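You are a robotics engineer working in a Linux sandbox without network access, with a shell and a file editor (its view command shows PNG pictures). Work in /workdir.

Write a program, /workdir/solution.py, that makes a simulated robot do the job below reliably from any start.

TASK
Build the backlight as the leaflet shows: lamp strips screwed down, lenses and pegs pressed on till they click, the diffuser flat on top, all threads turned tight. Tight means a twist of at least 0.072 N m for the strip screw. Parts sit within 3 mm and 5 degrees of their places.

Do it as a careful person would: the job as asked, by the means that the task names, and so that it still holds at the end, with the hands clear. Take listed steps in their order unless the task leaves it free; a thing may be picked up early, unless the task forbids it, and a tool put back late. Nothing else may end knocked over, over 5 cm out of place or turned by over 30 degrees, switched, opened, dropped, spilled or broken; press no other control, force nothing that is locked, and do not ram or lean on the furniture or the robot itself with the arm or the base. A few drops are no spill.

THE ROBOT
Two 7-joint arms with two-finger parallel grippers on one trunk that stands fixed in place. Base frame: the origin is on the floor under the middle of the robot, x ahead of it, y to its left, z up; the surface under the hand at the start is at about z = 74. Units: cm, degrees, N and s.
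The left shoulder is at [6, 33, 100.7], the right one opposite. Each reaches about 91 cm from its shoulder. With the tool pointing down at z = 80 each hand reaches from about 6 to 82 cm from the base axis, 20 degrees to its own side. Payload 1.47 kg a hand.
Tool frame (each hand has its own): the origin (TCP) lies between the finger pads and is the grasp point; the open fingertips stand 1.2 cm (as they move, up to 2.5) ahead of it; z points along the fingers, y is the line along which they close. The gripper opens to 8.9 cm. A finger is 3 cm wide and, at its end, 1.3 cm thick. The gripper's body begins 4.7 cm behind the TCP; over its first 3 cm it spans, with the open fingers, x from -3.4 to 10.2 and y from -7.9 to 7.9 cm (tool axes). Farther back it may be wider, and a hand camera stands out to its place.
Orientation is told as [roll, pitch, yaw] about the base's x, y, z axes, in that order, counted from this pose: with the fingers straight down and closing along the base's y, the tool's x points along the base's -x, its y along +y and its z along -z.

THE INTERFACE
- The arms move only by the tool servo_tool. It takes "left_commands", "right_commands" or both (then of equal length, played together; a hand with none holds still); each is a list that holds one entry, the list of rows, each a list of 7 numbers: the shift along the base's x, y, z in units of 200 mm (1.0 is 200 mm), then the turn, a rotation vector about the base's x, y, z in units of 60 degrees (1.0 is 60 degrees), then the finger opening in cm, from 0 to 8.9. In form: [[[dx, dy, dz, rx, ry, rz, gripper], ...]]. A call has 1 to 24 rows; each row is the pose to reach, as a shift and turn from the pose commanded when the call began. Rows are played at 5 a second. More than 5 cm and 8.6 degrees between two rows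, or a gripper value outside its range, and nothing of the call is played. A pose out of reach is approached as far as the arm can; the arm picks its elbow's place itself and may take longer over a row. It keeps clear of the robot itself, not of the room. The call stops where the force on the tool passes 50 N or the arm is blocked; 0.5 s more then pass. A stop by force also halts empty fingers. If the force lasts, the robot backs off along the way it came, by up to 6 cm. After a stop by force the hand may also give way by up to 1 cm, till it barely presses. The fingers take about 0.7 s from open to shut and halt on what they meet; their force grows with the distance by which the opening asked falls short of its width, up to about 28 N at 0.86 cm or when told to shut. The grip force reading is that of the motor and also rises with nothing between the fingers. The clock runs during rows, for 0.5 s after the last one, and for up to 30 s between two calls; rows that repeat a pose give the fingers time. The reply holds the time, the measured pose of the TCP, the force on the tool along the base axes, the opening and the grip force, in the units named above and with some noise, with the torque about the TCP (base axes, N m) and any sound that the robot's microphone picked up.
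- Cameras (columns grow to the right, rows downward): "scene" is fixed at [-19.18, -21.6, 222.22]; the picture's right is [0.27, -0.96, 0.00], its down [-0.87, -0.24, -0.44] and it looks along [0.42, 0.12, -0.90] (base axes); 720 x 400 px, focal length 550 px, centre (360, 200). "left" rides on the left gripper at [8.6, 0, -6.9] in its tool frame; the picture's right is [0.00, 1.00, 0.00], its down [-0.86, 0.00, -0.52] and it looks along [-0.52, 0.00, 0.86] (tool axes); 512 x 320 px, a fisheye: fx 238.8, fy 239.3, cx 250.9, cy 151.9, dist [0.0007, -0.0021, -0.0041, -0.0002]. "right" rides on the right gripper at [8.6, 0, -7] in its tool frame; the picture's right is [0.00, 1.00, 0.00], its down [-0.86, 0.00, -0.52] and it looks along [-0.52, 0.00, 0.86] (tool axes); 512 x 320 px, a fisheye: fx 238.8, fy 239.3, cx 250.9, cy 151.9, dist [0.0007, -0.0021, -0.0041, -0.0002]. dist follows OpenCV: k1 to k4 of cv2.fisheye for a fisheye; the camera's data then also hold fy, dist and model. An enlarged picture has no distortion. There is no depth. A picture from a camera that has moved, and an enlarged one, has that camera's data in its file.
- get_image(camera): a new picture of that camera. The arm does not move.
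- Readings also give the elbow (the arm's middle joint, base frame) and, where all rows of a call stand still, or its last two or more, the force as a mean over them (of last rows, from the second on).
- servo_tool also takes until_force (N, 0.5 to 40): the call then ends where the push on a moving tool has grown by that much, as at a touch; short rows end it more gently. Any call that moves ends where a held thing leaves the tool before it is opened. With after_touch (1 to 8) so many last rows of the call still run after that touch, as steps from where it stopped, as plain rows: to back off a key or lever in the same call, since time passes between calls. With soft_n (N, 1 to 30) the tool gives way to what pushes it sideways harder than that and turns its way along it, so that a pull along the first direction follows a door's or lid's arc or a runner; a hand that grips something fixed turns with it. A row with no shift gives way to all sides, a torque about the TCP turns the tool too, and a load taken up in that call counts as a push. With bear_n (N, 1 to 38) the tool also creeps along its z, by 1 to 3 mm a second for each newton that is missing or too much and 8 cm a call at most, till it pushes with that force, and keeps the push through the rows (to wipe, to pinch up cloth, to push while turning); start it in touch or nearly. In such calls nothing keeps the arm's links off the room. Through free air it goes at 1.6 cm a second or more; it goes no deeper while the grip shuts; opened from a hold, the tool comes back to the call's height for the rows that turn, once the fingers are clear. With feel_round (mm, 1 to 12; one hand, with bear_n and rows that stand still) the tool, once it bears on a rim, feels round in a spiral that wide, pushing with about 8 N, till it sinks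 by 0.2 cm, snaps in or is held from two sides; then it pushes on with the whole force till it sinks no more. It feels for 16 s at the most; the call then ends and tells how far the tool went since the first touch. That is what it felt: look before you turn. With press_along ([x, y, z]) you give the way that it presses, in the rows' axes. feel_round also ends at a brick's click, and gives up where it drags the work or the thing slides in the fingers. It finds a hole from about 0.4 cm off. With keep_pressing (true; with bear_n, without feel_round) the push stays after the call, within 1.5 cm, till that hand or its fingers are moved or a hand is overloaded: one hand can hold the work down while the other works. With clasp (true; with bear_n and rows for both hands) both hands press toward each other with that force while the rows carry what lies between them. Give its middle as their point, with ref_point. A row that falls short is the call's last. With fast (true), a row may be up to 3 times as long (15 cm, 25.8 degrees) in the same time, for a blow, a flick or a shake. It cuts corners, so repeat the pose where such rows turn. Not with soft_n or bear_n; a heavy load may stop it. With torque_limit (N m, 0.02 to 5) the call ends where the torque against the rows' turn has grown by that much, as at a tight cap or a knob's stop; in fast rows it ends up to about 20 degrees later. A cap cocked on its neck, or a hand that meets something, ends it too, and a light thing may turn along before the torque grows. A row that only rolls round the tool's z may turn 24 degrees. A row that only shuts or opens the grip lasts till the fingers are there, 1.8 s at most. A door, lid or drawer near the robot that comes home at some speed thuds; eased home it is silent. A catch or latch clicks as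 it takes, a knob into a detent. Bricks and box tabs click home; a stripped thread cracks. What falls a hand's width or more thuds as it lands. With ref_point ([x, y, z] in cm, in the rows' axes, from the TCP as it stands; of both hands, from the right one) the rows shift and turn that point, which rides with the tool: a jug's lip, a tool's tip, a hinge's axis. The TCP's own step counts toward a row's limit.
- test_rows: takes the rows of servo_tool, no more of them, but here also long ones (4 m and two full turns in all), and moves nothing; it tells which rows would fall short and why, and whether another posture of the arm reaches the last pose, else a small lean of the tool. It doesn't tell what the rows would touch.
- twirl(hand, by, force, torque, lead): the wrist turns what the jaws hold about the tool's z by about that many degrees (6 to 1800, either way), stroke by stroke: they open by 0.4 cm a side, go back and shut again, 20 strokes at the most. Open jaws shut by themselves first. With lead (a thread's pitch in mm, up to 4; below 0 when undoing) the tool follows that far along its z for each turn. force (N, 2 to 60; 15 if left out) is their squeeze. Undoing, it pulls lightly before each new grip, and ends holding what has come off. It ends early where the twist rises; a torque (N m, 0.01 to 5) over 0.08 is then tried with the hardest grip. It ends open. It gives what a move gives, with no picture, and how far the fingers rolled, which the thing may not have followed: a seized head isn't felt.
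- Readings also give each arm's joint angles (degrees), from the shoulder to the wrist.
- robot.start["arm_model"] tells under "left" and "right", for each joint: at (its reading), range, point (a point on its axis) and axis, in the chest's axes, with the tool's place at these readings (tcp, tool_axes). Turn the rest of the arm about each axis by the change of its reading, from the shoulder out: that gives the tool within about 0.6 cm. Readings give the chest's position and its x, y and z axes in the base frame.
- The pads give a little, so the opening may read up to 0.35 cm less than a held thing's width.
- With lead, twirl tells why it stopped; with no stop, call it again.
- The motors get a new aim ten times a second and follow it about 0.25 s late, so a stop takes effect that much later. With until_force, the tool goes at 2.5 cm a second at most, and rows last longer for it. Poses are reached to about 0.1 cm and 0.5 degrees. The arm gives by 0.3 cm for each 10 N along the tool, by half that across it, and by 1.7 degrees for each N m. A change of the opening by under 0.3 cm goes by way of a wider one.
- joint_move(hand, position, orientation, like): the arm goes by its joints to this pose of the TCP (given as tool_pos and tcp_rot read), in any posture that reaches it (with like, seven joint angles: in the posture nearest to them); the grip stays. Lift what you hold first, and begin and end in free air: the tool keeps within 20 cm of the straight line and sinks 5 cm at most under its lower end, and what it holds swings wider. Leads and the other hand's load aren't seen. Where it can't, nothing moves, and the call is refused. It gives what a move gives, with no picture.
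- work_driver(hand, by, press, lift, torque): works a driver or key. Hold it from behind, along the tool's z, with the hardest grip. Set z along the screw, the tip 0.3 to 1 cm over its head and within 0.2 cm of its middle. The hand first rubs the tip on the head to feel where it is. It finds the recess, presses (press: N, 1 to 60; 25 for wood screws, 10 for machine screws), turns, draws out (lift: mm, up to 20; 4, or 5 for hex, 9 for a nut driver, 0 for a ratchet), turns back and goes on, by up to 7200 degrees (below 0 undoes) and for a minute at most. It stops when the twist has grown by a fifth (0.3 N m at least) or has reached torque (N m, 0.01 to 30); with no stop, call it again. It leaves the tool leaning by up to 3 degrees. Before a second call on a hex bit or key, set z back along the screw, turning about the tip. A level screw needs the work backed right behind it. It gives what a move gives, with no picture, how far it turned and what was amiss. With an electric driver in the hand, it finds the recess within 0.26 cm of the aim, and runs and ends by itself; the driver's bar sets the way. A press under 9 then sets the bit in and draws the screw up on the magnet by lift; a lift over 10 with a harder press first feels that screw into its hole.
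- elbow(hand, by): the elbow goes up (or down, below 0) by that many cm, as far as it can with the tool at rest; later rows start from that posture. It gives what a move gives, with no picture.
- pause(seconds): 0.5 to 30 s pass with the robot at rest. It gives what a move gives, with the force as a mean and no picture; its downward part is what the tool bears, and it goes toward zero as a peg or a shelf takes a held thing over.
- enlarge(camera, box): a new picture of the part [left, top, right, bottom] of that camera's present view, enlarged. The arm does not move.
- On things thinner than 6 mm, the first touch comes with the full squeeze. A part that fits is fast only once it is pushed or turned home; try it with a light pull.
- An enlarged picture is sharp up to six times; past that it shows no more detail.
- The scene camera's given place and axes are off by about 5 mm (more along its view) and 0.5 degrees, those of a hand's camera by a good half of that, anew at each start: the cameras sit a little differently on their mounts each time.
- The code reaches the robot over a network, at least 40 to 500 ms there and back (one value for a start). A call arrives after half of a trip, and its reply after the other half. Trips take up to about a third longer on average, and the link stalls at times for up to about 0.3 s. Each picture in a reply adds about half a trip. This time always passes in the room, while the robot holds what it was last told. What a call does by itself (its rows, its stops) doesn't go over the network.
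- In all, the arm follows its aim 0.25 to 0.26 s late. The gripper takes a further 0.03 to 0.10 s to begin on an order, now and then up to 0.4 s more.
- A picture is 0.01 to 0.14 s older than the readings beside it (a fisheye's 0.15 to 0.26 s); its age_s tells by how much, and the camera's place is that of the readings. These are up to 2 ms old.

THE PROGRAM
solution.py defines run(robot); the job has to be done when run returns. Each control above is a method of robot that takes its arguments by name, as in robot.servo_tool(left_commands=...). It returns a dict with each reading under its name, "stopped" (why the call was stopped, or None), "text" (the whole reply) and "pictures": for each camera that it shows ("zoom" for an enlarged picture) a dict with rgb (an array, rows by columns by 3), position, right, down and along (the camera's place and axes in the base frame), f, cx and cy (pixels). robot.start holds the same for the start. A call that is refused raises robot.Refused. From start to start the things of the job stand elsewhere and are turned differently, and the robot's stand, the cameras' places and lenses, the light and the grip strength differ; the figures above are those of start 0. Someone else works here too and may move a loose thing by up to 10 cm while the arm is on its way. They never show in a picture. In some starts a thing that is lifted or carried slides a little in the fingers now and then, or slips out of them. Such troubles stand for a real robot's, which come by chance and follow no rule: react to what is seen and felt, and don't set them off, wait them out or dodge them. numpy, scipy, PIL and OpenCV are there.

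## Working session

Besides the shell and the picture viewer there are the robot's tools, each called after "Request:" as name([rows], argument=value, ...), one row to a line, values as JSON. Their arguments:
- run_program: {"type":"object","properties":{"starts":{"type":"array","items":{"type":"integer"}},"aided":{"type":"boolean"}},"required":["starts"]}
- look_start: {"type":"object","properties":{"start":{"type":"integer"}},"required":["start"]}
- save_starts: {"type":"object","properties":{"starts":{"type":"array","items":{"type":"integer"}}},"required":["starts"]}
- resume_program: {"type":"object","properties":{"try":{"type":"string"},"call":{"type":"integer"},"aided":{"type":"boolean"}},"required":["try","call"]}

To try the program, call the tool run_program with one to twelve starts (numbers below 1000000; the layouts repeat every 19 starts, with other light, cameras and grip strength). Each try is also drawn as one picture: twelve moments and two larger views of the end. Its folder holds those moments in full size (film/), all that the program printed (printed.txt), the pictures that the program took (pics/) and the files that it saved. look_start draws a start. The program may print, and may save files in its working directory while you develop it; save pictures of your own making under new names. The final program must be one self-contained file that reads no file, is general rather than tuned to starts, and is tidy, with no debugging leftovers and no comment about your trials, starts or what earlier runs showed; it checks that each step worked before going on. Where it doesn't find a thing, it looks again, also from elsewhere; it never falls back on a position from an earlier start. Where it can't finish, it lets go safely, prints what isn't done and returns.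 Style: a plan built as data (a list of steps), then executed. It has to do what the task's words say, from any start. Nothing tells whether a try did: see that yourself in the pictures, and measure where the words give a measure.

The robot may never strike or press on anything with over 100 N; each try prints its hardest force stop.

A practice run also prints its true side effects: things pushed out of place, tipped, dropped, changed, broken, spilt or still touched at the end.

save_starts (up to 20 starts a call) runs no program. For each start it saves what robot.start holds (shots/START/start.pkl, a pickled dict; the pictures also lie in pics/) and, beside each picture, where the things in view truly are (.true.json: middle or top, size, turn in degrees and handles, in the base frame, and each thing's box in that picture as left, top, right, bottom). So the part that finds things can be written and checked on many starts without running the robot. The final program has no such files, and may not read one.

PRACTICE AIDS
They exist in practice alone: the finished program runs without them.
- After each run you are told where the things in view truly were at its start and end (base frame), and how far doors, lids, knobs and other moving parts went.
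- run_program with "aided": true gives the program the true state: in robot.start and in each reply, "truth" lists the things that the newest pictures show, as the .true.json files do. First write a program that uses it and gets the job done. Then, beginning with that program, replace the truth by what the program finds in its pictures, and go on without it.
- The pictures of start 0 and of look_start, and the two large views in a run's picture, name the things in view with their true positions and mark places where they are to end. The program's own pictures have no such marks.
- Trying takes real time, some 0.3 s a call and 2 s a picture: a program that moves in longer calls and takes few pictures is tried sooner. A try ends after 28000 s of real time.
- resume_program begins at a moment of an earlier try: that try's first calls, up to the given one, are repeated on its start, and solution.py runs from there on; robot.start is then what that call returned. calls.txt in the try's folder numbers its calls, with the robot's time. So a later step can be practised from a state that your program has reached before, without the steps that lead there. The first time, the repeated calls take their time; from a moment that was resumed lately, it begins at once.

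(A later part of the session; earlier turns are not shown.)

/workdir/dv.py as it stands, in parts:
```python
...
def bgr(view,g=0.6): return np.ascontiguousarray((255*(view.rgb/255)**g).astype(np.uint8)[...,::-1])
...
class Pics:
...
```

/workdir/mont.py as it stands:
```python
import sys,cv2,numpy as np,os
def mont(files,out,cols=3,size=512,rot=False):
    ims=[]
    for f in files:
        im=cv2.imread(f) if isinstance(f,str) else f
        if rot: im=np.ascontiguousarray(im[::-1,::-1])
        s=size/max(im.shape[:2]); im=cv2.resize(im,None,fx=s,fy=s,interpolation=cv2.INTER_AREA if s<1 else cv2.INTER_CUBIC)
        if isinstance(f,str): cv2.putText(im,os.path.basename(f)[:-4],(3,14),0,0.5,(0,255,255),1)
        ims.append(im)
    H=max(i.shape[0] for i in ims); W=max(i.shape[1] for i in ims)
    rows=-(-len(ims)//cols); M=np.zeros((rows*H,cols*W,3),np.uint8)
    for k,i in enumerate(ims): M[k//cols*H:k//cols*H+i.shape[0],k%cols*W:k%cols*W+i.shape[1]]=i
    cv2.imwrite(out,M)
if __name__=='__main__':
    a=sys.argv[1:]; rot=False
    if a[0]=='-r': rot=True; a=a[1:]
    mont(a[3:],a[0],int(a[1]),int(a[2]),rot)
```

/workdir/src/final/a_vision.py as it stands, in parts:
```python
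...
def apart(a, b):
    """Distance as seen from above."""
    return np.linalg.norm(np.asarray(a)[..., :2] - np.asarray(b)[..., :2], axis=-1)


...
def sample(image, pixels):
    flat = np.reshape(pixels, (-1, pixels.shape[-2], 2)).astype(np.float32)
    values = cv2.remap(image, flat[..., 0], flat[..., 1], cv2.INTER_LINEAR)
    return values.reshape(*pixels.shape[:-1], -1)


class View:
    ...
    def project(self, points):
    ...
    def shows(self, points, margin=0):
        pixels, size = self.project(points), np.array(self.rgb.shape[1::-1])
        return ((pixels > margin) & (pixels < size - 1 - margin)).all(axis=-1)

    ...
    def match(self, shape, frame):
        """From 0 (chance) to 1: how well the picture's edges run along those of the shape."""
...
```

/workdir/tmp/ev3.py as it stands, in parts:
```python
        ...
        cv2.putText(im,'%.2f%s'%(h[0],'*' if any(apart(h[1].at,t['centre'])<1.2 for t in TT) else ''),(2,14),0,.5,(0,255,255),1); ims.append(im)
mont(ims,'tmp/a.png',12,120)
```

Request:
run_program(starts=[2,8,10,16,7,12,15,9], aided=true)

```text
start 2: the program ran to its end; ended at 483 s after 280 calls; force stops 0; side effects: none; picture: runs/028_start2/film.png
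truly, at the start (base frame, cm): backlight pan middle [39.0, -15.4, 76.0], turned -95.0 degrees; diffuser plate middle [40.8, -48.0, 77.1], turned -180.0 degrees; lamp strip middle [39.8, 25.7, 76.1], turned 0.0 degrees; lamp strip middle [39.8, 22.3, 76.1], turned 0.0 degrees; strip screw middle [37.6, 12.1, 74.9], turned -92.0 degrees; lamp lens middle [34.6, 29.5, 74.4], turned 29.0 degrees; lamp lens middle [21.9, 2.2, 74.4], turned 93.0 degrees; lamp lens middle [56.7, 10.0, 74.4], turned 69.0 degrees; lamp lens middle [54.8, -6.3, 74.4], turned 103.0 degrees; lamp lens middle [23.2, -1.9, 74.4], turned -164.0 degrees; lamp lens middle [47.5, 31.0, 74.4], turned -47.0 degrees; lamp lens middle [48.0, 19.9, 74.8], turned -157.0 degrees; lamp lens middle [55.4, -19.2, 74.4], turned 132.0 degrees; support peg middle [57.5, 23.9, 75.4], turned -76.0 degrees; support peg middle [22.2, 21.9, 75.4], turned -60.0 degrees; support peg middle [57.8, 1.2, 75.4], turned -152.0 degrees
truly, at the end (base frame, cm): backlight pan middle [38.2, -14.6, 76.0], turned -101.0 degrees; diffuser plate middle [40.8, -48.0, 77.1], turned -180.0 degrees; lamp strip middle [42.6, -15.5, 75.4], turned -101.0 degrees; lamp strip middle [39.8, 22.4, 76.1], turned 0.0 degrees; strip screw middle [42.7, -15.5, 74.9], turned 169.0 degrees; lamp lens middle [34.6, 29.5, 74.4], turned 29.0 degrees; lamp lens middle [21.9, 2.2, 74.4], turned 93.0 degrees; lamp lens middle [56.7, 10.0, 74.4], turned 69.0 degrees; lamp lens middle [54.8, -6.3, 74.4], turned 103.0 degrees; lamp lens middle [23.2, -1.9, 74.4], turned -164.0 degrees; lamp lens middle [47.5, 31.0, 74.4], turned -47.0 degrees; lamp lens middle [48.0, 20.0, 74.8], turned -157.0 degrees; lamp lens middle [55.4, -19.2, 74.4], turned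 132.0 degrees; support peg middle [57.5, 23.9, 75.4], turned -76.0 degrees; support peg middle [22.2, 21.9, 75.4], turned -60.0 degrees; support peg middle [57.8, 1.2, 75.4], turned -152.0 degrees

start 8: the program ran to its end; ended at 482 s after 259 calls; force stops 0; side effects: none; picture: runs/028_start8/film.png
truly, at the start (base frame, cm): backlight pan middle [37.3, -21.0, 76.0], turned -90.0 degrees; diffuser plate middle [39.6, -51.9, 77.1], turned -180.0 degrees; lamp strip middle [39.8, 20.7, 76.1], turned 0.0 degrees; lamp strip middle [39.8, 17.3, 76.1], turned 0.0 degrees; strip screw middle [24.6, 24.4, 74.5], turned -72.0 degrees; lamp lens middle [26.5, 3.2, 74.8], turned -118.0 degrees; lamp lens middle [30.4, 15.3, 74.8], turned 103.0 degrees; lamp lens middle [40.9, 8.8, 74.8], turned 66.0 degrees; lamp lens middle [56.4, -4.6, 74.4], turned -144.0 degrees; lamp lens middle [30.6, 27.3, 74.4], turned 143.0 degrees; lamp lens middle [57.7, 17.2, 74.4], turned -17.0 degrees; lamp lens middle [53.6, -28.8, 74.4], turned 26.0 degrees; lamp lens middle [51.7, -3.4, 74.4], turned -48.0 degrees; support peg middle [23.0, -5.5, 75.4], turned 63.0 degrees; support peg middle [56.2, -11.4, 75.4], turned -95.0 degrees; support peg middle [43.4, 24.5, 75.4], turned -18.0 degrees
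truly, at the end (base frame, cm): backlight pan middle [37.0, -20.8, 76.0], turned -91.0 degrees; diffuser plate middle [39.6, -51.9, 77.1], turned -180.0 degrees; lamp strip middle [41.5, -20.9, 75.4], turned -91.0 degrees; lamp strip middle [39.8, 17.3, 76.1], turned 0.0 degrees; strip screw middle [41.5, -20.9, 74.9], turned 141.0 degrees; lamp lens middle [26.5, 3.2, 74.8], turned -118.0 degrees; lamp lens middle [30.4, 15.3, 74.8], turned 103.0 degrees; lamp lens middle [40.9, 8.8, 74.8], turned 66.0 degrees; lamp lens middle [56.4, -4.6, 74.4], turned -144.0 degrees; lamp lens middle [30.6, 27.3, 74.4], turned 143.0 degrees; lamp lens middle [57.7, 17.2, 74.4], turned -17.0 degrees; lamp lens middle [53.6, -28.8, 74.4], turned 26.0 degrees; lamp lens middle [51.7, -3.4, 74.4], turned -48.0 degrees; support peg middle [23.0, -5.5, 75.4], turned 63.0 degrees; support peg middle [56.2, -11.4, 75.4], turned -95.0 degrees; support peg middle [43.4, 24.5, 75.4], turned -18.0 degrees

start 10: the program ran to its end; ended at 463 s after 246 calls; force stops 0; side effects: none; picture: runs/028_start10/film.png
truly, at the start (base frame, cm): backlight pan middle [38.2, -25.2, 76.0], turned -91.0 degrees; diffuser plate middle [42.4, -58.5, 77.1], turned 175.0 degrees; lamp strip middle [44.8, 15.7, 76.1], turned 0.0 degrees; lamp strip middle [44.8, 12.3, 76.1], turned 0.0 degrees; strip screw middle [43.2, 7.1, 74.9], turned -149.0 degrees; lamp lens middle [27.4, 15.1, 74.4], turned 75.0 degrees; lamp lens middle [57.6, 19.4, 74.4], turned 42.0 degrees; lamp lens middle [34.9, 21.1, 74.4], turned -131.0 degrees; lamp lens middle [61.6, -21.8, 74.4], turned -168.0 degrees; lamp lens middle [27.8, 11.2, 74.4], turned -21.0 degrees; lamp lens middle [53.4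, 21.2, 74.4], turned 98.0 degrees; lamp lens middle [44.7, 20.1, 74.4], turned 172.0 degrees; lamp lens middle [61.9, -30.8, 74.4], turned 80.0 degrees; support peg middle [54.8, -15.1, 75.4], turned 143.0 degrees; support peg middle [62.3, 0.3, 74.6], turned 89.0 degrees; support peg middle [29.9, 20.8, 75.4], turned 44.0 degrees
truly, at the end (base frame, cm): backlight pan middle [38.3, -25.1, 76.0], turned -92.0 degrees; diffuser plate middle [42.4, -58.5, 77.1], turned 175.0 degrees; lamp strip middle [42.8, -25.2, 75.4], turned -92.0 degrees; lamp strip middle [44.8, 12.3, 76.1], turned 0.0 degrees; strip screw middle [43.2, 7.1, 74.9], turned -149.0 degrees; strip screw middle [42.8, -25.3, 74.9], turned 92.0 degrees; lamp lens middle [27.4, 15.1, 74.4], turned 75.0 degrees; lamp lens middle [57.6, 19.4, 74.4], turned 42.0 degrees; lamp lens middle [34.9, 21.1, 74.4], turned -131.0 degrees; lamp lens middle [61.6, -21.8, 74.4], turned -168.0 degrees; lamp lens middle [27.8, 11.2, 74.4], turned -21.0 degrees; lamp lens middle [53.4, 21.2, 74.4], turned 98.0 degrees; lamp lens middle [44.7, 20.1, 74.4], turned 172.0 degrees; lamp lens middle [61.9, -30.8, 74.4], turned 80.0 degrees; support peg middle [54.8, -15.1, 75.4], turned 143.0 degrees; support peg middle [62.3, 0.3, 74.6], turned 89.0 degrees

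start 16: the program ran to its end; ended at 588 s after 341 calls; force stops 0; side effects: none; picture: runs/028_start16/film.png
truly, at the start (base frame, cm): backlight pan middle [44.1, -20.7, 76.0], turned -92.0 degrees; diffuser plate middle [44.9, -53.5, 77.1], turned -179.0 degrees; lamp strip middle [44.8, 20.7, 76.1], turned 0.0 degrees; lamp strip middle [44.8, 17.3, 76.1], turned 0.0 degrees; lamp lens middle [34.9, 7.8, 74.8], turned 34.0 degrees; lamp lens middle [45.5, 24.0, 74.4], turned 92.0 degrees; lamp lens middle [53.3, 23.9, 74.4], turned 62.0 degrees; lamp lens middle [34.8, 13.3, 74.8], turned -5.0 degrees; lamp lens middle [27.4, -4.9, 74.4], turned -101.0 degrees; lamp lens middle [63.2, -12.3, 74.4], turned -146.0 degrees; lamp lens middle [59.3, -13.8, 74.4], turned -81.0 degrees; lamp lens middle [32.5, 24.5, 74.4], turned 60.0 degrees; support peg middle [29.7, 13.1, 75.8], turned -10.0 degrees; support peg middle [39.0, 10.9, 75.8], turned -21.0 degrees; support peg middle [62.7, 12.1, 75.4], turned 152.0 degrees; support peg middle [27.2, 17.6, 75.4], turned 145.0 degrees
truly, at the end (base frame, cm): backlight pan middle [44.2, -20.7, 76.0], turned -93.0 degrees; diffuser plate middle [44.9, -53.5, 77.1], turned -179.0 degrees; lamp strip middle [48.7, -20.9, 75.4], turned -93.0 degrees; lamp strip middle [44.8, 17.3, 76.1], turned 0.0 degrees; strip screw middle [65.7, 8.8, 74.9], turned -152.0 degrees; strip screw middle [48.7, -20.9, 74.9], turned -137.0 degrees; lamp lens middle [34.9, 7.8, 74.8], turned 34.0 degrees; lamp lens middle [45.5, 24.0, 74.4], turned 92.0 degrees; lamp lens middle [53.3, 23.9, 74.4], turned 62.0 degrees; lamp lens middle [34.8, 13.3, 74.8], turned -5.0 degrees; lamp lens middle [27.4,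 -4.9, 74.4], turned -101.0 degrees; lamp lens middle [63.2, -12.3, 74.4], turned -146.0 degrees; lamp lens middle [59.3, -13.8, 74.4], turned -81.0 degrees; lamp lens middle [32.5, 24.5, 74.4], turned 60.0 degrees; support peg middle [29.7, 13.1, 75.8], turned -10.0 degrees; support peg middle [39.0, 10.9, 75.8], turned -21.0 degrees
lay a lamp strip on its pins: the strip is off its pins

start 7: the program ran to its end; ended at 472 s after 206 calls; force stops 0; side effects: none; picture: runs/028_start7/film.png
truly, at the start (base frame, cm): backlight pan middle [42.1, -14.8, 76.0], turned -90.0 degrees; diffuser plate middle [42.3, -48.8, 77.1], turned 169.0 degrees; lamp strip middle [44.8, 25.7, 76.1], turned 0.0 degrees; lamp strip middle [44.8, 22.3, 76.1], turned 0.0 degrees; lamp lens middle [27.1, 24.0, 74.4], turned -79.0 degrees; lamp lens middle [60.1, -1.7, 74.4], turned -90.0 degrees; lamp lens middle [27.3, 8.0, 74.4], turned 72.0 degrees; lamp lens middle [51.2, 30.7, 74.4], turned 159.0 degrees; lamp lens middle [31.1, 10.4, 74.8], turned -92.0 degrees; lamp lens middle [33.5, 29.5, 74.4], turned 32.0 degrees; lamp lens middle [60.6, -21.7, 74.4], turned -64.0 degrees; lamp lens middle [60.9, -7.8, 74.4], turned 42.0 degrees; support peg middle [32.3, 16.6, 75.8], turned 71.0 degrees; support peg middle [27.2, -10.1, 75.4], turned -7.0 degrees; support peg middle [39.6, 17.8, 75.8], turned -112.0 degrees; support peg middle [27.1, -5.4, 75.4], turned 157.0 degrees
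truly, at the end (base frame, cm): backlight pan middle [42.1, -14.8, 76.0], turned -90.0 degrees; diffuser plate middle [42.3, -48.8, 77.1], turned 169.0 degrees; lamp strip middle [46.6, -14.8, 75.4], turned -90.0 degrees; lamp strip middle [44.8, 22.2, 76.1], turned 0.0 degrees; strip screw middle [46.6, -14.8, 75.1], turned 120.0 degrees; lamp lens middle [27.1, 24.0, 74.4], turned -79.0 degrees; lamp lens middle [60.1, -1.7, 74.4], turned -90.0 degrees; lamp lens middle [27.3, 8.0, 74.4], turned 72.0 degrees; lamp lens middle [51.2, 30.7, 74.4], turned 159.0 degrees; lamp lens middle [31.1, 10.4, 74.8], turned -92.0 degrees; lamp lens middle [33.5, 29.5, 74.4], turned 32.0 degrees; lamp lens middle [60.6, -21.7, 74.4], turned -64.0 degrees; lamp lens middle [60.9, -7.8, 74.4], turned 42.0 degrees; support peg middle [32.3, 16.6, 75.8], turned 71.0 degrees; support peg middle [27.2, -10.1, 75.4], turned -7.0 degrees; support peg middle [39.6, 17.8, 75.8], turned -112.0 degrees

start 12: the program ran to its end; ended at 621 s after 217 calls; force stops 0; side effects: none; picture: runs/028_start12/film.png
truly, at the start (base frame, cm): backlight pan middle [38.2, -15.7, 76.0], turned -87.0 degrees; diffuser plate middle [38.0, -47.1, 77.1], turned -180.0 degrees; lamp strip middle [39.8, 25.7, 76.1], turned 0.0 degrees; lamp strip middle [39.8, 22.3, 76.1], turned 0.0 degrees; strip screw middle [34.6, 12.1, 74.9], turned 6.0 degrees; lamp lens middle [33.7, 17.8, 74.8], turned -80.0 degrees; lamp lens middle [33.7, 30.0, 74.4], turned -111.0 degrees; lamp lens middle [28.6, 29.5, 74.4], turned -86.0 degrees; lamp lens middle [60.2, 12.2, 75.2], turned 180.0 degrees; lamp lens middle [27.3, 13.5, 74.8], turned 90.0 degrees; lamp lens middle [46.9, 30.7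, 74.4], turned 59.0 degrees; lamp lens middle [56.6, -3.0, 74.4], turned 25.0 degrees; lamp lens middle [22.1, 14.1, 74.4], turned 11.0 degrees; support peg middle [30.3, 16.5, 75.8], turned 146.0 degrees; support peg middle [52.6, -16.4, 75.4], turned -80.0 degrees; support peg middle [60.4, 20.1, 75.8], turned -140.0 degrees
truly, at the end (base frame, cm): backlight pan middle [38.4, -15.6, 76.0], turned -87.0 degrees; diffuser plate middle [38.0, -47.1, 77.1], turned -180.0 degrees; lamp strip middle [42.8, -15.4, 75.4], turned -87.0 degrees; lamp strip middle [39.8, 22.2, 76.1], turned 0.0 degrees; strip screw middle [42.9, -15.4, 74.9], turned -165.0 degrees; lamp lens middle [33.7, 17.8, 74.8], turned -80.0 degrees; lamp lens middle [33.7, 30.0, 74.4], turned -111.0 degrees; lamp lens middle [28.6, 29.5, 74.4], turned -86.0 degrees; lamp lens middle [60.2, 12.2, 75.2], turned 180.0 degrees; lamp lens middle [27.3, 13.5, 74.8], turned 90.0 degrees; lamp lens middle [46.9, 30.7, 74.4], turned 59.0 degrees; lamp lens middle [56.6, -3.0, 74.4], turned 25.0 degrees; lamp lens middle [22.1, 14.1, 74.4], turned 11.0 degrees; support peg middle [30.3, 16.5, 75.8], turned 146.0 degrees; support peg middle [52.6, -16.4, 75.4], turned -80.0 degrees; support peg middle [60.4, 20.1, 75.8], turned -140.0 degrees

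start 15: the program ran to its end; ended at 500 s after 216 calls; force stops 0; side effects: none; picture: runs/028_start15/film.png
truly, at the start (base frame, cm): backlight pan middle [41.2, -6.5, 76.0], turned -91.0 degrees; diffuser plate middle [45.0, -37.7, 77.1], turned 179.0 degrees; lamp strip middle [44.8, 35.7, 76.1], turned 0.0 degrees; lamp strip middle [44.8, 32.3, 76.1], turned 0.0 degrees; strip screw middle [61.1, -7.2, 74.5], turned 86.0 degrees; lamp lens middle [44.5, 27.7, 74.8], turned -35.0 degrees; lamp lens middle [59.0, 5.1, 74.4], turned -31.0 degrees; lamp lens middle [61.3, -1.4, 74.4], turned -128.0 degrees; lamp lens middle [27.3, 29.9, 74.4], turned -37.0 degrees; lamp lens middle [57.5, 11.1, 74.4], turned 12.0 degrees; lamp lens middle [27.4, 19.7, 74.4], turned 84.0 degrees; lamp lens middle [47.2, 40.8, 74.4], turned -105.0 degrees; lamp lens middle [56.6, -0.1, 74.4], turned 127.0 degrees; support peg middle [62.1, 10.3, 75.4], turned -82.0 degrees; support peg middle [59.9, 22.1, 75.8], turned -117.0 degrees; support peg middle [27.3, 16.3, 75.4], turned -126.0 degrees
truly, at the end (base frame, cm): backlight pan middle [41.2, -6.5, 76.0], turned -91.0 degrees; diffuser plate middle [45.0, -37.7, 77.1], turned 179.0 degrees; lamp strip middle [45.7, -6.5, 75.4], turned -91.0 degrees; lamp strip middle [44.9, 32.2, 76.1], turned 0.0 degrees; strip screw middle [61.1, -7.2, 74.5], turned 86.0 degrees; strip screw middle [58.5, 14.2, 74.4], turned -130.0 degrees; lamp lens middle [44.6, 27.7, 74.8], turned -35.0 degrees; lamp lens middle [59.0, 5.1, 74.4], turned -31.0 degrees; lamp lens middle [61.3, -1.4, 74.4], turned -128.0 degrees; lamp lens middle [27.3, 29.9, 74.4], turned -37.0 degrees; lamp lens middle [57.5,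 11.1, 74.4], turned 12.0 degrees; lamp lens middle [27.4, 19.7, 74.4], turned 84.0 degrees; lamp lens middle [47.2, 40.8, 74.4], turned -105.0 degrees; lamp lens middle [56.6, -0.1, 74.4], turned 127.0 degrees; support peg middle [62.1, 10.3, 75.4], turned -82.0 degrees; support peg middle [60.0, 22.1, 75.8], turned -117.0 degrees
start a screw: the fingers did not shut on the thing as they should
start a screw: it is not where it was seen
start a screw: it is not where it was seen
start a screw: it is not where it was seen
start a screw: it is not where it was seen
start a screw: it is not where it was seen
start a screw: it is not where it was seen
start a screw: it is not where it was seen
start a screw: it is not where it was seen
start a screw: the fingers did not shut on the thing as they should
Not done: start a screw
Not done: exp

start 9: the program ran to its end; ended at 384 s after 148 calls; force stops 0; side effects: none; picture: runs/028_start9/film.png
truly, at the start (base frame, cm): backlight pan middle [46.4, -15.3, 76.0], turned -90.0 degrees; diffuser plate middle [46.9, -48.9, 77.1], turned 177.0 degrees; lamp strip middle [49.8, 25.7, 76.1], turned 0.0 degrees; lamp strip middle [49.8, 22.3, 76.1], turned 0.0 degrees; lamp lens middle [37.1, 11.0, 74.8], turned 107.0 degrees; lamp lens middle [62.7, -14.7, 74.4], turned -155.0 degrees; lamp lens middle [48.9, 19.9, 74.8], turned 110.0 degrees; lamp lens middle [39.9, 30.1, 74.4], turned 3.0 degrees; lamp lens middle [32.4, 0.0, 74.4], turned -23.0 degrees; lamp lens middle [32.2, 13.0, 74.4], turned -35.0 degrees; lamp lens middle [37.4, 20.1, 74.8], turned -18.0 degrees; lamp lens middle [50.1, 29.6, 74.4], turned 140.0 degrees; support peg middle [63.0, 6.9, 75.8], turned -18.0 degrees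; support peg middle [58.4, 29.5, 75.4], turned 34.0 degrees; support peg middle [65.7, 5.7, 76.2], turned 89.0 degrees; support peg middle [61.1, -8.6, 75.4], turned 102.0 degrees
truly, at the end (base frame, cm): backlight pan middle [46.4, -15.3, 76.0], turned -90.0 degrees; diffuser plate middle [46.9, -48.9, 77.1], turned 177.0 degrees; lamp strip middle [50.9, -15.3, 75.4], turned -90.0 degrees; lamp strip middle [49.8, 22.2, 76.1], turned 0.0 degrees; strip screw middle [64.2, -9.0, 74.5], turned -180.0 degrees; lamp lens middle [37.1, 11.0, 74.8], turned 107.0 degrees; lamp lens middle [62.7, -14.7, 74.4], turned -155.0 degrees; lamp lens middle [48.9, 19.9, 74.8], turned 110.0 degrees; lamp lens middle [39.9, 30.1, 74.4], turned 3.0 degrees; lamp lens middle [32.4, 0.0, 74.4], turned -23.0 degrees; lamp lens middle [32.2, 13.0, 74.4], turned -35.0 degrees; lamp lens middle [37.4, 20.1, 74.8], turned -18.0 degrees; lamp lens middle [50.1, 29.6, 74.4], turned 140.0 degrees; support peg middle [63.0, 6.9, 75.8], turned -18.0 degrees; support peg middle [58.4, 29.5, 75.4], turned 34.0 degrees; support peg middle [65.7, 5.7, 76.2], turned 89.0 degrees
start a screw: it is not where it was seen
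start a screw: it is not where it was seen
start a screw: it is not where it was seen
start a screw: it is not where it was seen
start a screw: it is not where it was seen
start a screw: it is not where it was seen
start a screw: it is not where it was seen
start a screw: it is not where it was seen
start a screw: it is not where it was seen
start a screw: it is not where it was seen
Not done: start a screw
Not done: exp
```

```bash
cd /workdir; for s in 8 10 16 2 7 12; do echo "=== $s"; grep '^X' runs/028_start$s/out.txt | python3 -c "
import sys,re
out=''
for l in sys.stdin:
    l=l.strip()[2:].replace(', ',',').replace('.0,',',').replace('0.','.')
    l=re.sub(r\"\[\(\[[^]]*\],(-?[\d.]+),([\d.]+)\)\]\",r'Y\1@\2',l)
    if l.startswith('shut'):
        m=re.match(r'shut d \[[^,]*,[^,]*,([^]]*)\] w (\S+) F \S+ G (\S+)',l); out+=f'|z{m[1]} w{m[2]} '; G=m[3]
    elif l.startswith('turned'):
        m=re.match(r'turned d \[[^,]*,[^,]*,([^]]*)\] w (\S+)',l); out+=f'>z{m[1]} w{m[2]} '
    elif l.startswith('twirl'):
        l=re.sub(r\"twirl \{'by': (\d+),'force': (\d+),'torque': ([\d.]+),[^}]*\}\",r'tw\1/\3',l).replace('fingers rolled: ','r').replace('strokes: ','s').replace('stopped: the twist at the wrist rose to the torque asked for','ROSE').replace(\"'\",'')
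        l=re.sub(r' d \[[^,]*,[^,]*,([^]]*)\]',r' z\1',l); out+='\n'+l[:190]
    elif l.startswith('limit'): out+='\n'+re.sub(r' F \S+','',re.sub(r' d \[[^,]*,[^,]*,([^]]*)\]',r' z\1',l))[:100]+' '
    else: out+=l.strip()[:60]+' '
print(out)
"; done
```

```text
=== 8
strip touch 2.55 hole [41.64,-2.89,75.09] |z-.01 w.9 >z-.05 w.9 Y129@74.7 |z.02 w.86 >z-.03 w.86 Y-172@74.6 |z.0 w.88 >z-.04 w.88 Y-112@74.6 |z.04 w.86 >z-.05 w.86 Y-53@74.5 |z.06 w.9 >z-.03 w.9 Y9@74.4 |z.06 w.91 >z-.05 w.91 Y155@74.4 |z.27 w.02 >z.29 w.02 Y155@74.4 |z.02 w.9 >z-.06 w.9 Y150@74.4 |z-.01 w.88 >z-.02 w.88 Y145@74.4 
tw60/.08 [r2.0,s2,ROSE] z-.03 Y143@74.4
tw60/.1 [r6.0,s2] z-.04 Y143@74.4
tw60/.12 [r6.0,s1] z-.02 Y143@74.4
tw60/.15 [r6.0,s1] z-.02 Y143@74.4
tw60/.2 [r6.0,s1] z-.02 Y143@74.4
limit .1 False 60 z-.02 w .91 G 26.0 Y142@74.4 
limit .13 False 60 z-.03 w .9 G 26.0 Y142@74.4 
limit .16 False 60 z-.03 w .87 G 26.5 Y141@74.4 
=== 10
strip touch 2.5 hole [42.84,-25.27,75.11] |z.03 w.85 >z.0 w.85 Y106@74.7 |z.01 w.91 >z-.02 w.91 Y169@74.6 |z.05 w.88 >z.01 w.88 Y-130@74.6 |z.03 w.91 >z.02 w.91 Y-69@74.5 |z.05 w.87 >z-.02 w.87 Y-5@74.4 |z.0 w.89 >z.01 w.89 Y116@74.4 |z.08 w.89 >z-.01 w.89 Y103@74.4 |z.0 w.91 >z-.01 w.91 Y93@74.4 |z.09 w.9 >z-.01 w.9 Y92@74.4 
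tw60/.08 [r6.0,s1] z.02 Y92@74.4
tw60/.1 [r6.0,s1] z.02 Y92@74.4
tw60/.12 [r6.0,s1] z.01 Y92@74.4
tw60/.15 [r6.0,s1] z.0 Y92@74.4
tw60/.2 [r6.0,s1] z.01 Y92@74.4
limit .1 False 60 z-.01 w .85 G 22.0 Y92@74.4 
limit .13 False 60 z.02 w .89 G 21.8 Y92@74.4 
limit .16 False 60 z.02 w .87 G 22.0 Y92@74.4 
=== 16
strip touch 2.54 hole [48.59,-2.93,75.09] |z.01 w.89 >z-.02 w.89 Y-95@74.7 |z-.01 w.91 >z-.04 w.91 Y-35@74.6 |z-.04 w.88 >z-.04 w.88 Y27@74.6 |z.01 w.86 >z-.02 w.86 Y89@74.5 |z.05 w.9 >z-.01 w.9 Y150@74.4 |z.02 w.87 >z-.05 w.87 Y-96@74.4 |z-.02 w.88 >z-.05 w.88 Y-112@74.4 |z.0 w.9 >z-.06 w.9 Y-123@74.4 |z-.03 w.85 >z-.02 w.85 Y-137@74.4 
tw60/.08 [r41.0,s2,ROSE] z.01 Y-136@74.4
tw60/.1 [r6.0,s1] z-.01 Y-136@74.4
tw60/.12 [r6.0,s1] z-.01 Y-136@74.4
tw60/.15 [r6.0,s1] z.0 Y-136@74.4
tw60/.2 [r6.0,s1] z.01 Y-136@74.4
limit .1 False 60 z.01 w .91 G 26.1 Y-136@74.4 
limit .13 False 60 z.0 w .9 G 26.0 Y-136@74.4 
limit .16 False 60 z-.01 w .9 G 25.8 Y-137@74.4 
=== 2
strip touch 2.5 hole [43.49,-15.48,75.11] |z.0 w.87 >z-.02 w.87 Y-122@74.7 |z.0 w.89 >z-.02 w.89 Y-63@74.6 |z-.02 w.91 >z-.01 w.9 Y1@74.6 |z.04 w.91 >z.0 w.87 Y60@74.5 |z.03 w.89 >z.0 w.89 Y127@74.4 |z.01 w.89 >z-.01 w.89 Y-131@74.4 |z.07 w.9 >z.01 w.9 Y-148@74.4 |z-.01 w.88 >z-.02 w.88 Y172@74.4 |z.05 w.87 >z.0 w.87 Y168@74.4 
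tw60/.08 [r2.0,s2,ROSE] z.05 Y169@74.4
tw60/.1 [r2.0,s2,ROSE] z.02 Y169@74.4
tw60/.12 [r6.0,s2] z.01 Y170@74.4
tw60/.15 [r.0,s0,stopped: the jaws are shut,and hold nothing] z.32 Y170@74.4
tw60/.2 [r.0,s0,stopped: the jaws are shut,and hold nothing] z.31 Y170@74.4
limit .1 True 8 z.02 w .85 G 28.0 Y169@74.4 
limit .13 False 60 z.02 w .89 G 28.1 Y169@74.4 
limit .16 False 60 z.34 w .0 G 22.6 Y169@74.4 
=== 7
strip touch 2.5 hole [46.65,-14.76,75.12] 
tw540/.08 [r54.0,s4] z.0 Y-5@74.7
tw540/.08 [r113.0,s4,ROSE] z-.01 Y-118@74.6
tw60/.08 [r6.0,s2] z.0 Y180@74.6
tw60/.1 [r6.0,s1] z-.01 Y120@74.6
tw60/.12 [r6.0,s1] z.01 Y61@74.6
tw60/.15 [r6.0,s1] z.02 Y1@74.6
tw60/.2 [r6.0,s1] z.04 Y-60@74.6
limit .1 False 60 z.03 w .9 G 28.2 Y-118@74.5 
limit .13 False 60 z.04 w .89 G 27.7 Y-178@74.5 
limit .16 False 60 z.01 w .9 G 28.2 Y120@74.5 
=== 12
strip touch 2.5 hole [42.77,-15.41,75.1] 
tw540/.08 [r54.0,s8] z.04 Y59@74.7
tw540/.08 [r481.0,s11] z.03 Y-128@74.6
tw540/.08 [r54.0,s6] z.05 Y7@74.4
tw540/.08 [r139.0,s4,ROSE] z.04 Y-152@74.4
tw60/.08 [r6.0,s3] z.05 Y-154@74.4
tw60/.1 [r6.0,s1] z.07 Y-154@74.4
tw60/.12 [r6.0,s1] z.02 Y-155@74.4
tw60/.15 [r6.0,s1] z.02 Y-156@74.4
tw60/.2 [r6.0,s1] z.02 Y-165@74.4
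limit .1 False 60 z.01 w .88 G 8.6 Y-165@74.4 
limit .13 False 60 z.03 w .86 G 26.9 Y-165@74.4 
limit .16 False 60 z.03 w .88 G 26.9 Y-165@74.4 
```

```bash
cd /workdir
python3 - <<'E'
from dv import *
import re
def mosaic(run,ids,z,x0,x1,y0,y1,s=22):
    P=Pics(run); gx,gy=np.meshgrid(np.arange(x0,x1,1/s),np.arange(y1,y0,-1/s)); G=np.dstack([gx,gy,0*gx+z])
    out=np.zeros(G.shape,np.uint8); best=np.full(gx.shape,1e9)
    for i in ids:
        v=P[i]; ok=v.shows(G,2); d=apart(G,v.camera.at); m=ok&(d<best); out[m]=sample(bgr(v,.55),v.project(G))[m]; best[m]=d[m]
    for x in range(int(x0/5+1)*5,int(x1),5): cv2.putText(out,str(x),(int((x-x0)*s)-8,14),0,.5,(0,255,255),1); out[18:28,int((x-x0)*s)]=(0,255,255)
    for y in range(int(y0/5+1)*5,int(y1),5): cv2.putText(out,str(y),(2,int((y1-y)*s)),0,.5,(0,255,255),1); out[int((y1-y)*s),20:30]=(0,255,255)
    return out
P=Pics('027_start16'); print([(i,np.round(P[i].camera.at).tolist()) for i in range(33,64,4)])
cv2.imwrite('tmp/a.png',mosaic('027_start16',range(33,57),74.8,22,72,-5,30,s=26))
E
grep -m2 'strip STRIP' runs/027_start16/out.txt
```

```text
[(33, [33.0, 19.0, 106.0]), (37, [59.0, 19.0, 106.0]), (41, [59.0, -5.0, 106.0]), (45, [59.0, -29.0, 106.0]), (49, [33.0, -28.0, 107.0]), (53, [33.0, -53.0, 106.0]), (57, [59.0, -52.0, 106.0]), (61, [49.0, 24.0, 99.0])]
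   strip STRIP [16, 17] [0.89, 0.95] [44.73, 20.77, 75.82] y0.1 t0 TRUE [44.8, 20.7] [75.6, 76.6] 0.0 0
   held strip STRIP [19] [0.93] [48.2, -21.0, 79.6] y-91.6 t0 d [-0.11, -0.01, 0.0] TRUE [48.3, -21.0] [79.3, 80.5] -92.0 1
```

View /workdir/tmp/a.png

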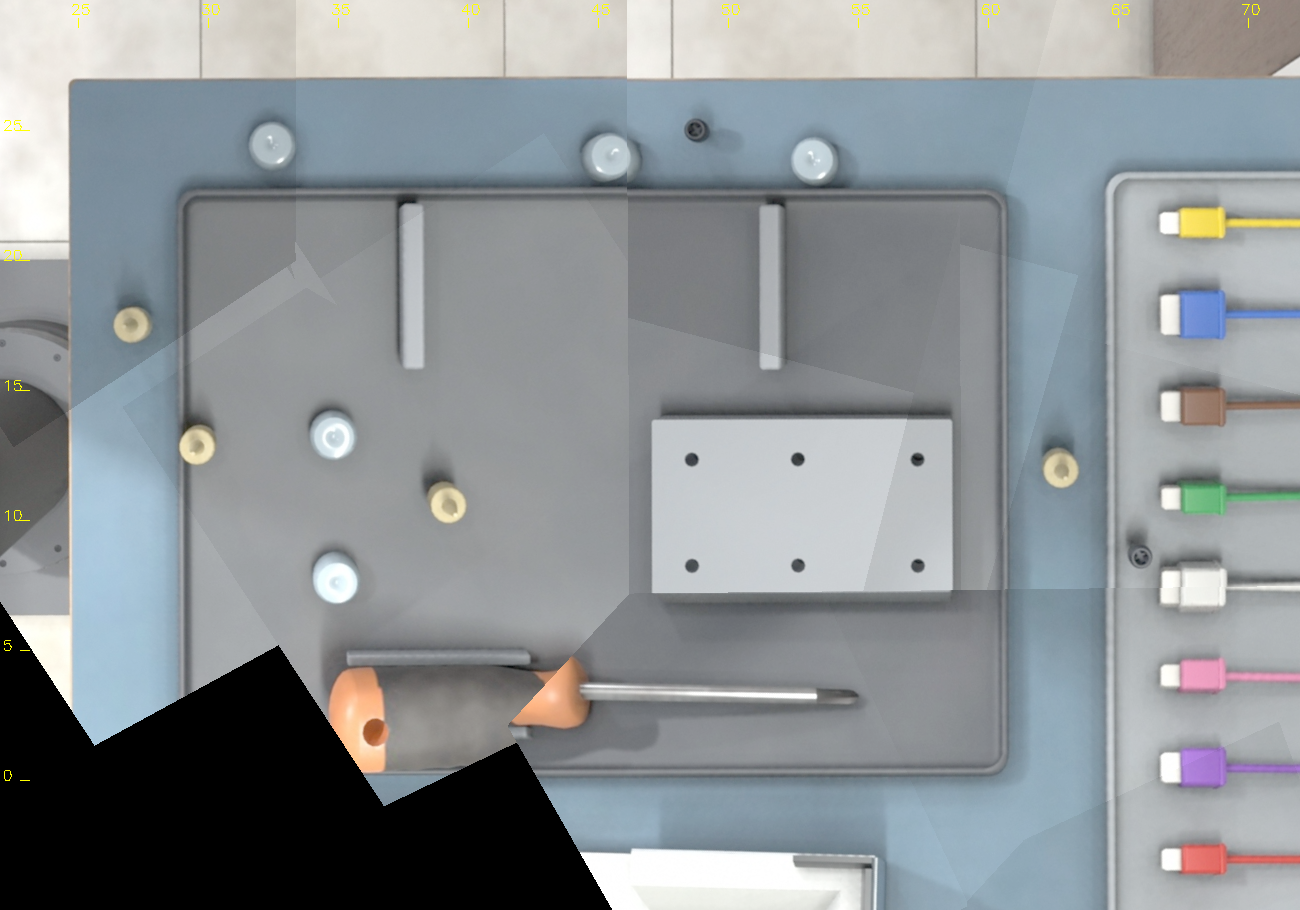

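```bash
cd /workdir; wc src/final/*
```

```text
  276  1451 12258 src/final/a_vision.py
   99   649  4591 src/final/b_things.py
  198  1091  9434 src/final/c_arm.py
  265  1615 13254 src/final/d_job.py
  237  1407 11846 src/final/e_take.py
  389  2243 19585 src/final/f_steps.py
   47   195  1662 src/final/g_run.py
   67   319  4396 src/final/z_dev.py
 1578  8970 77026 total
```

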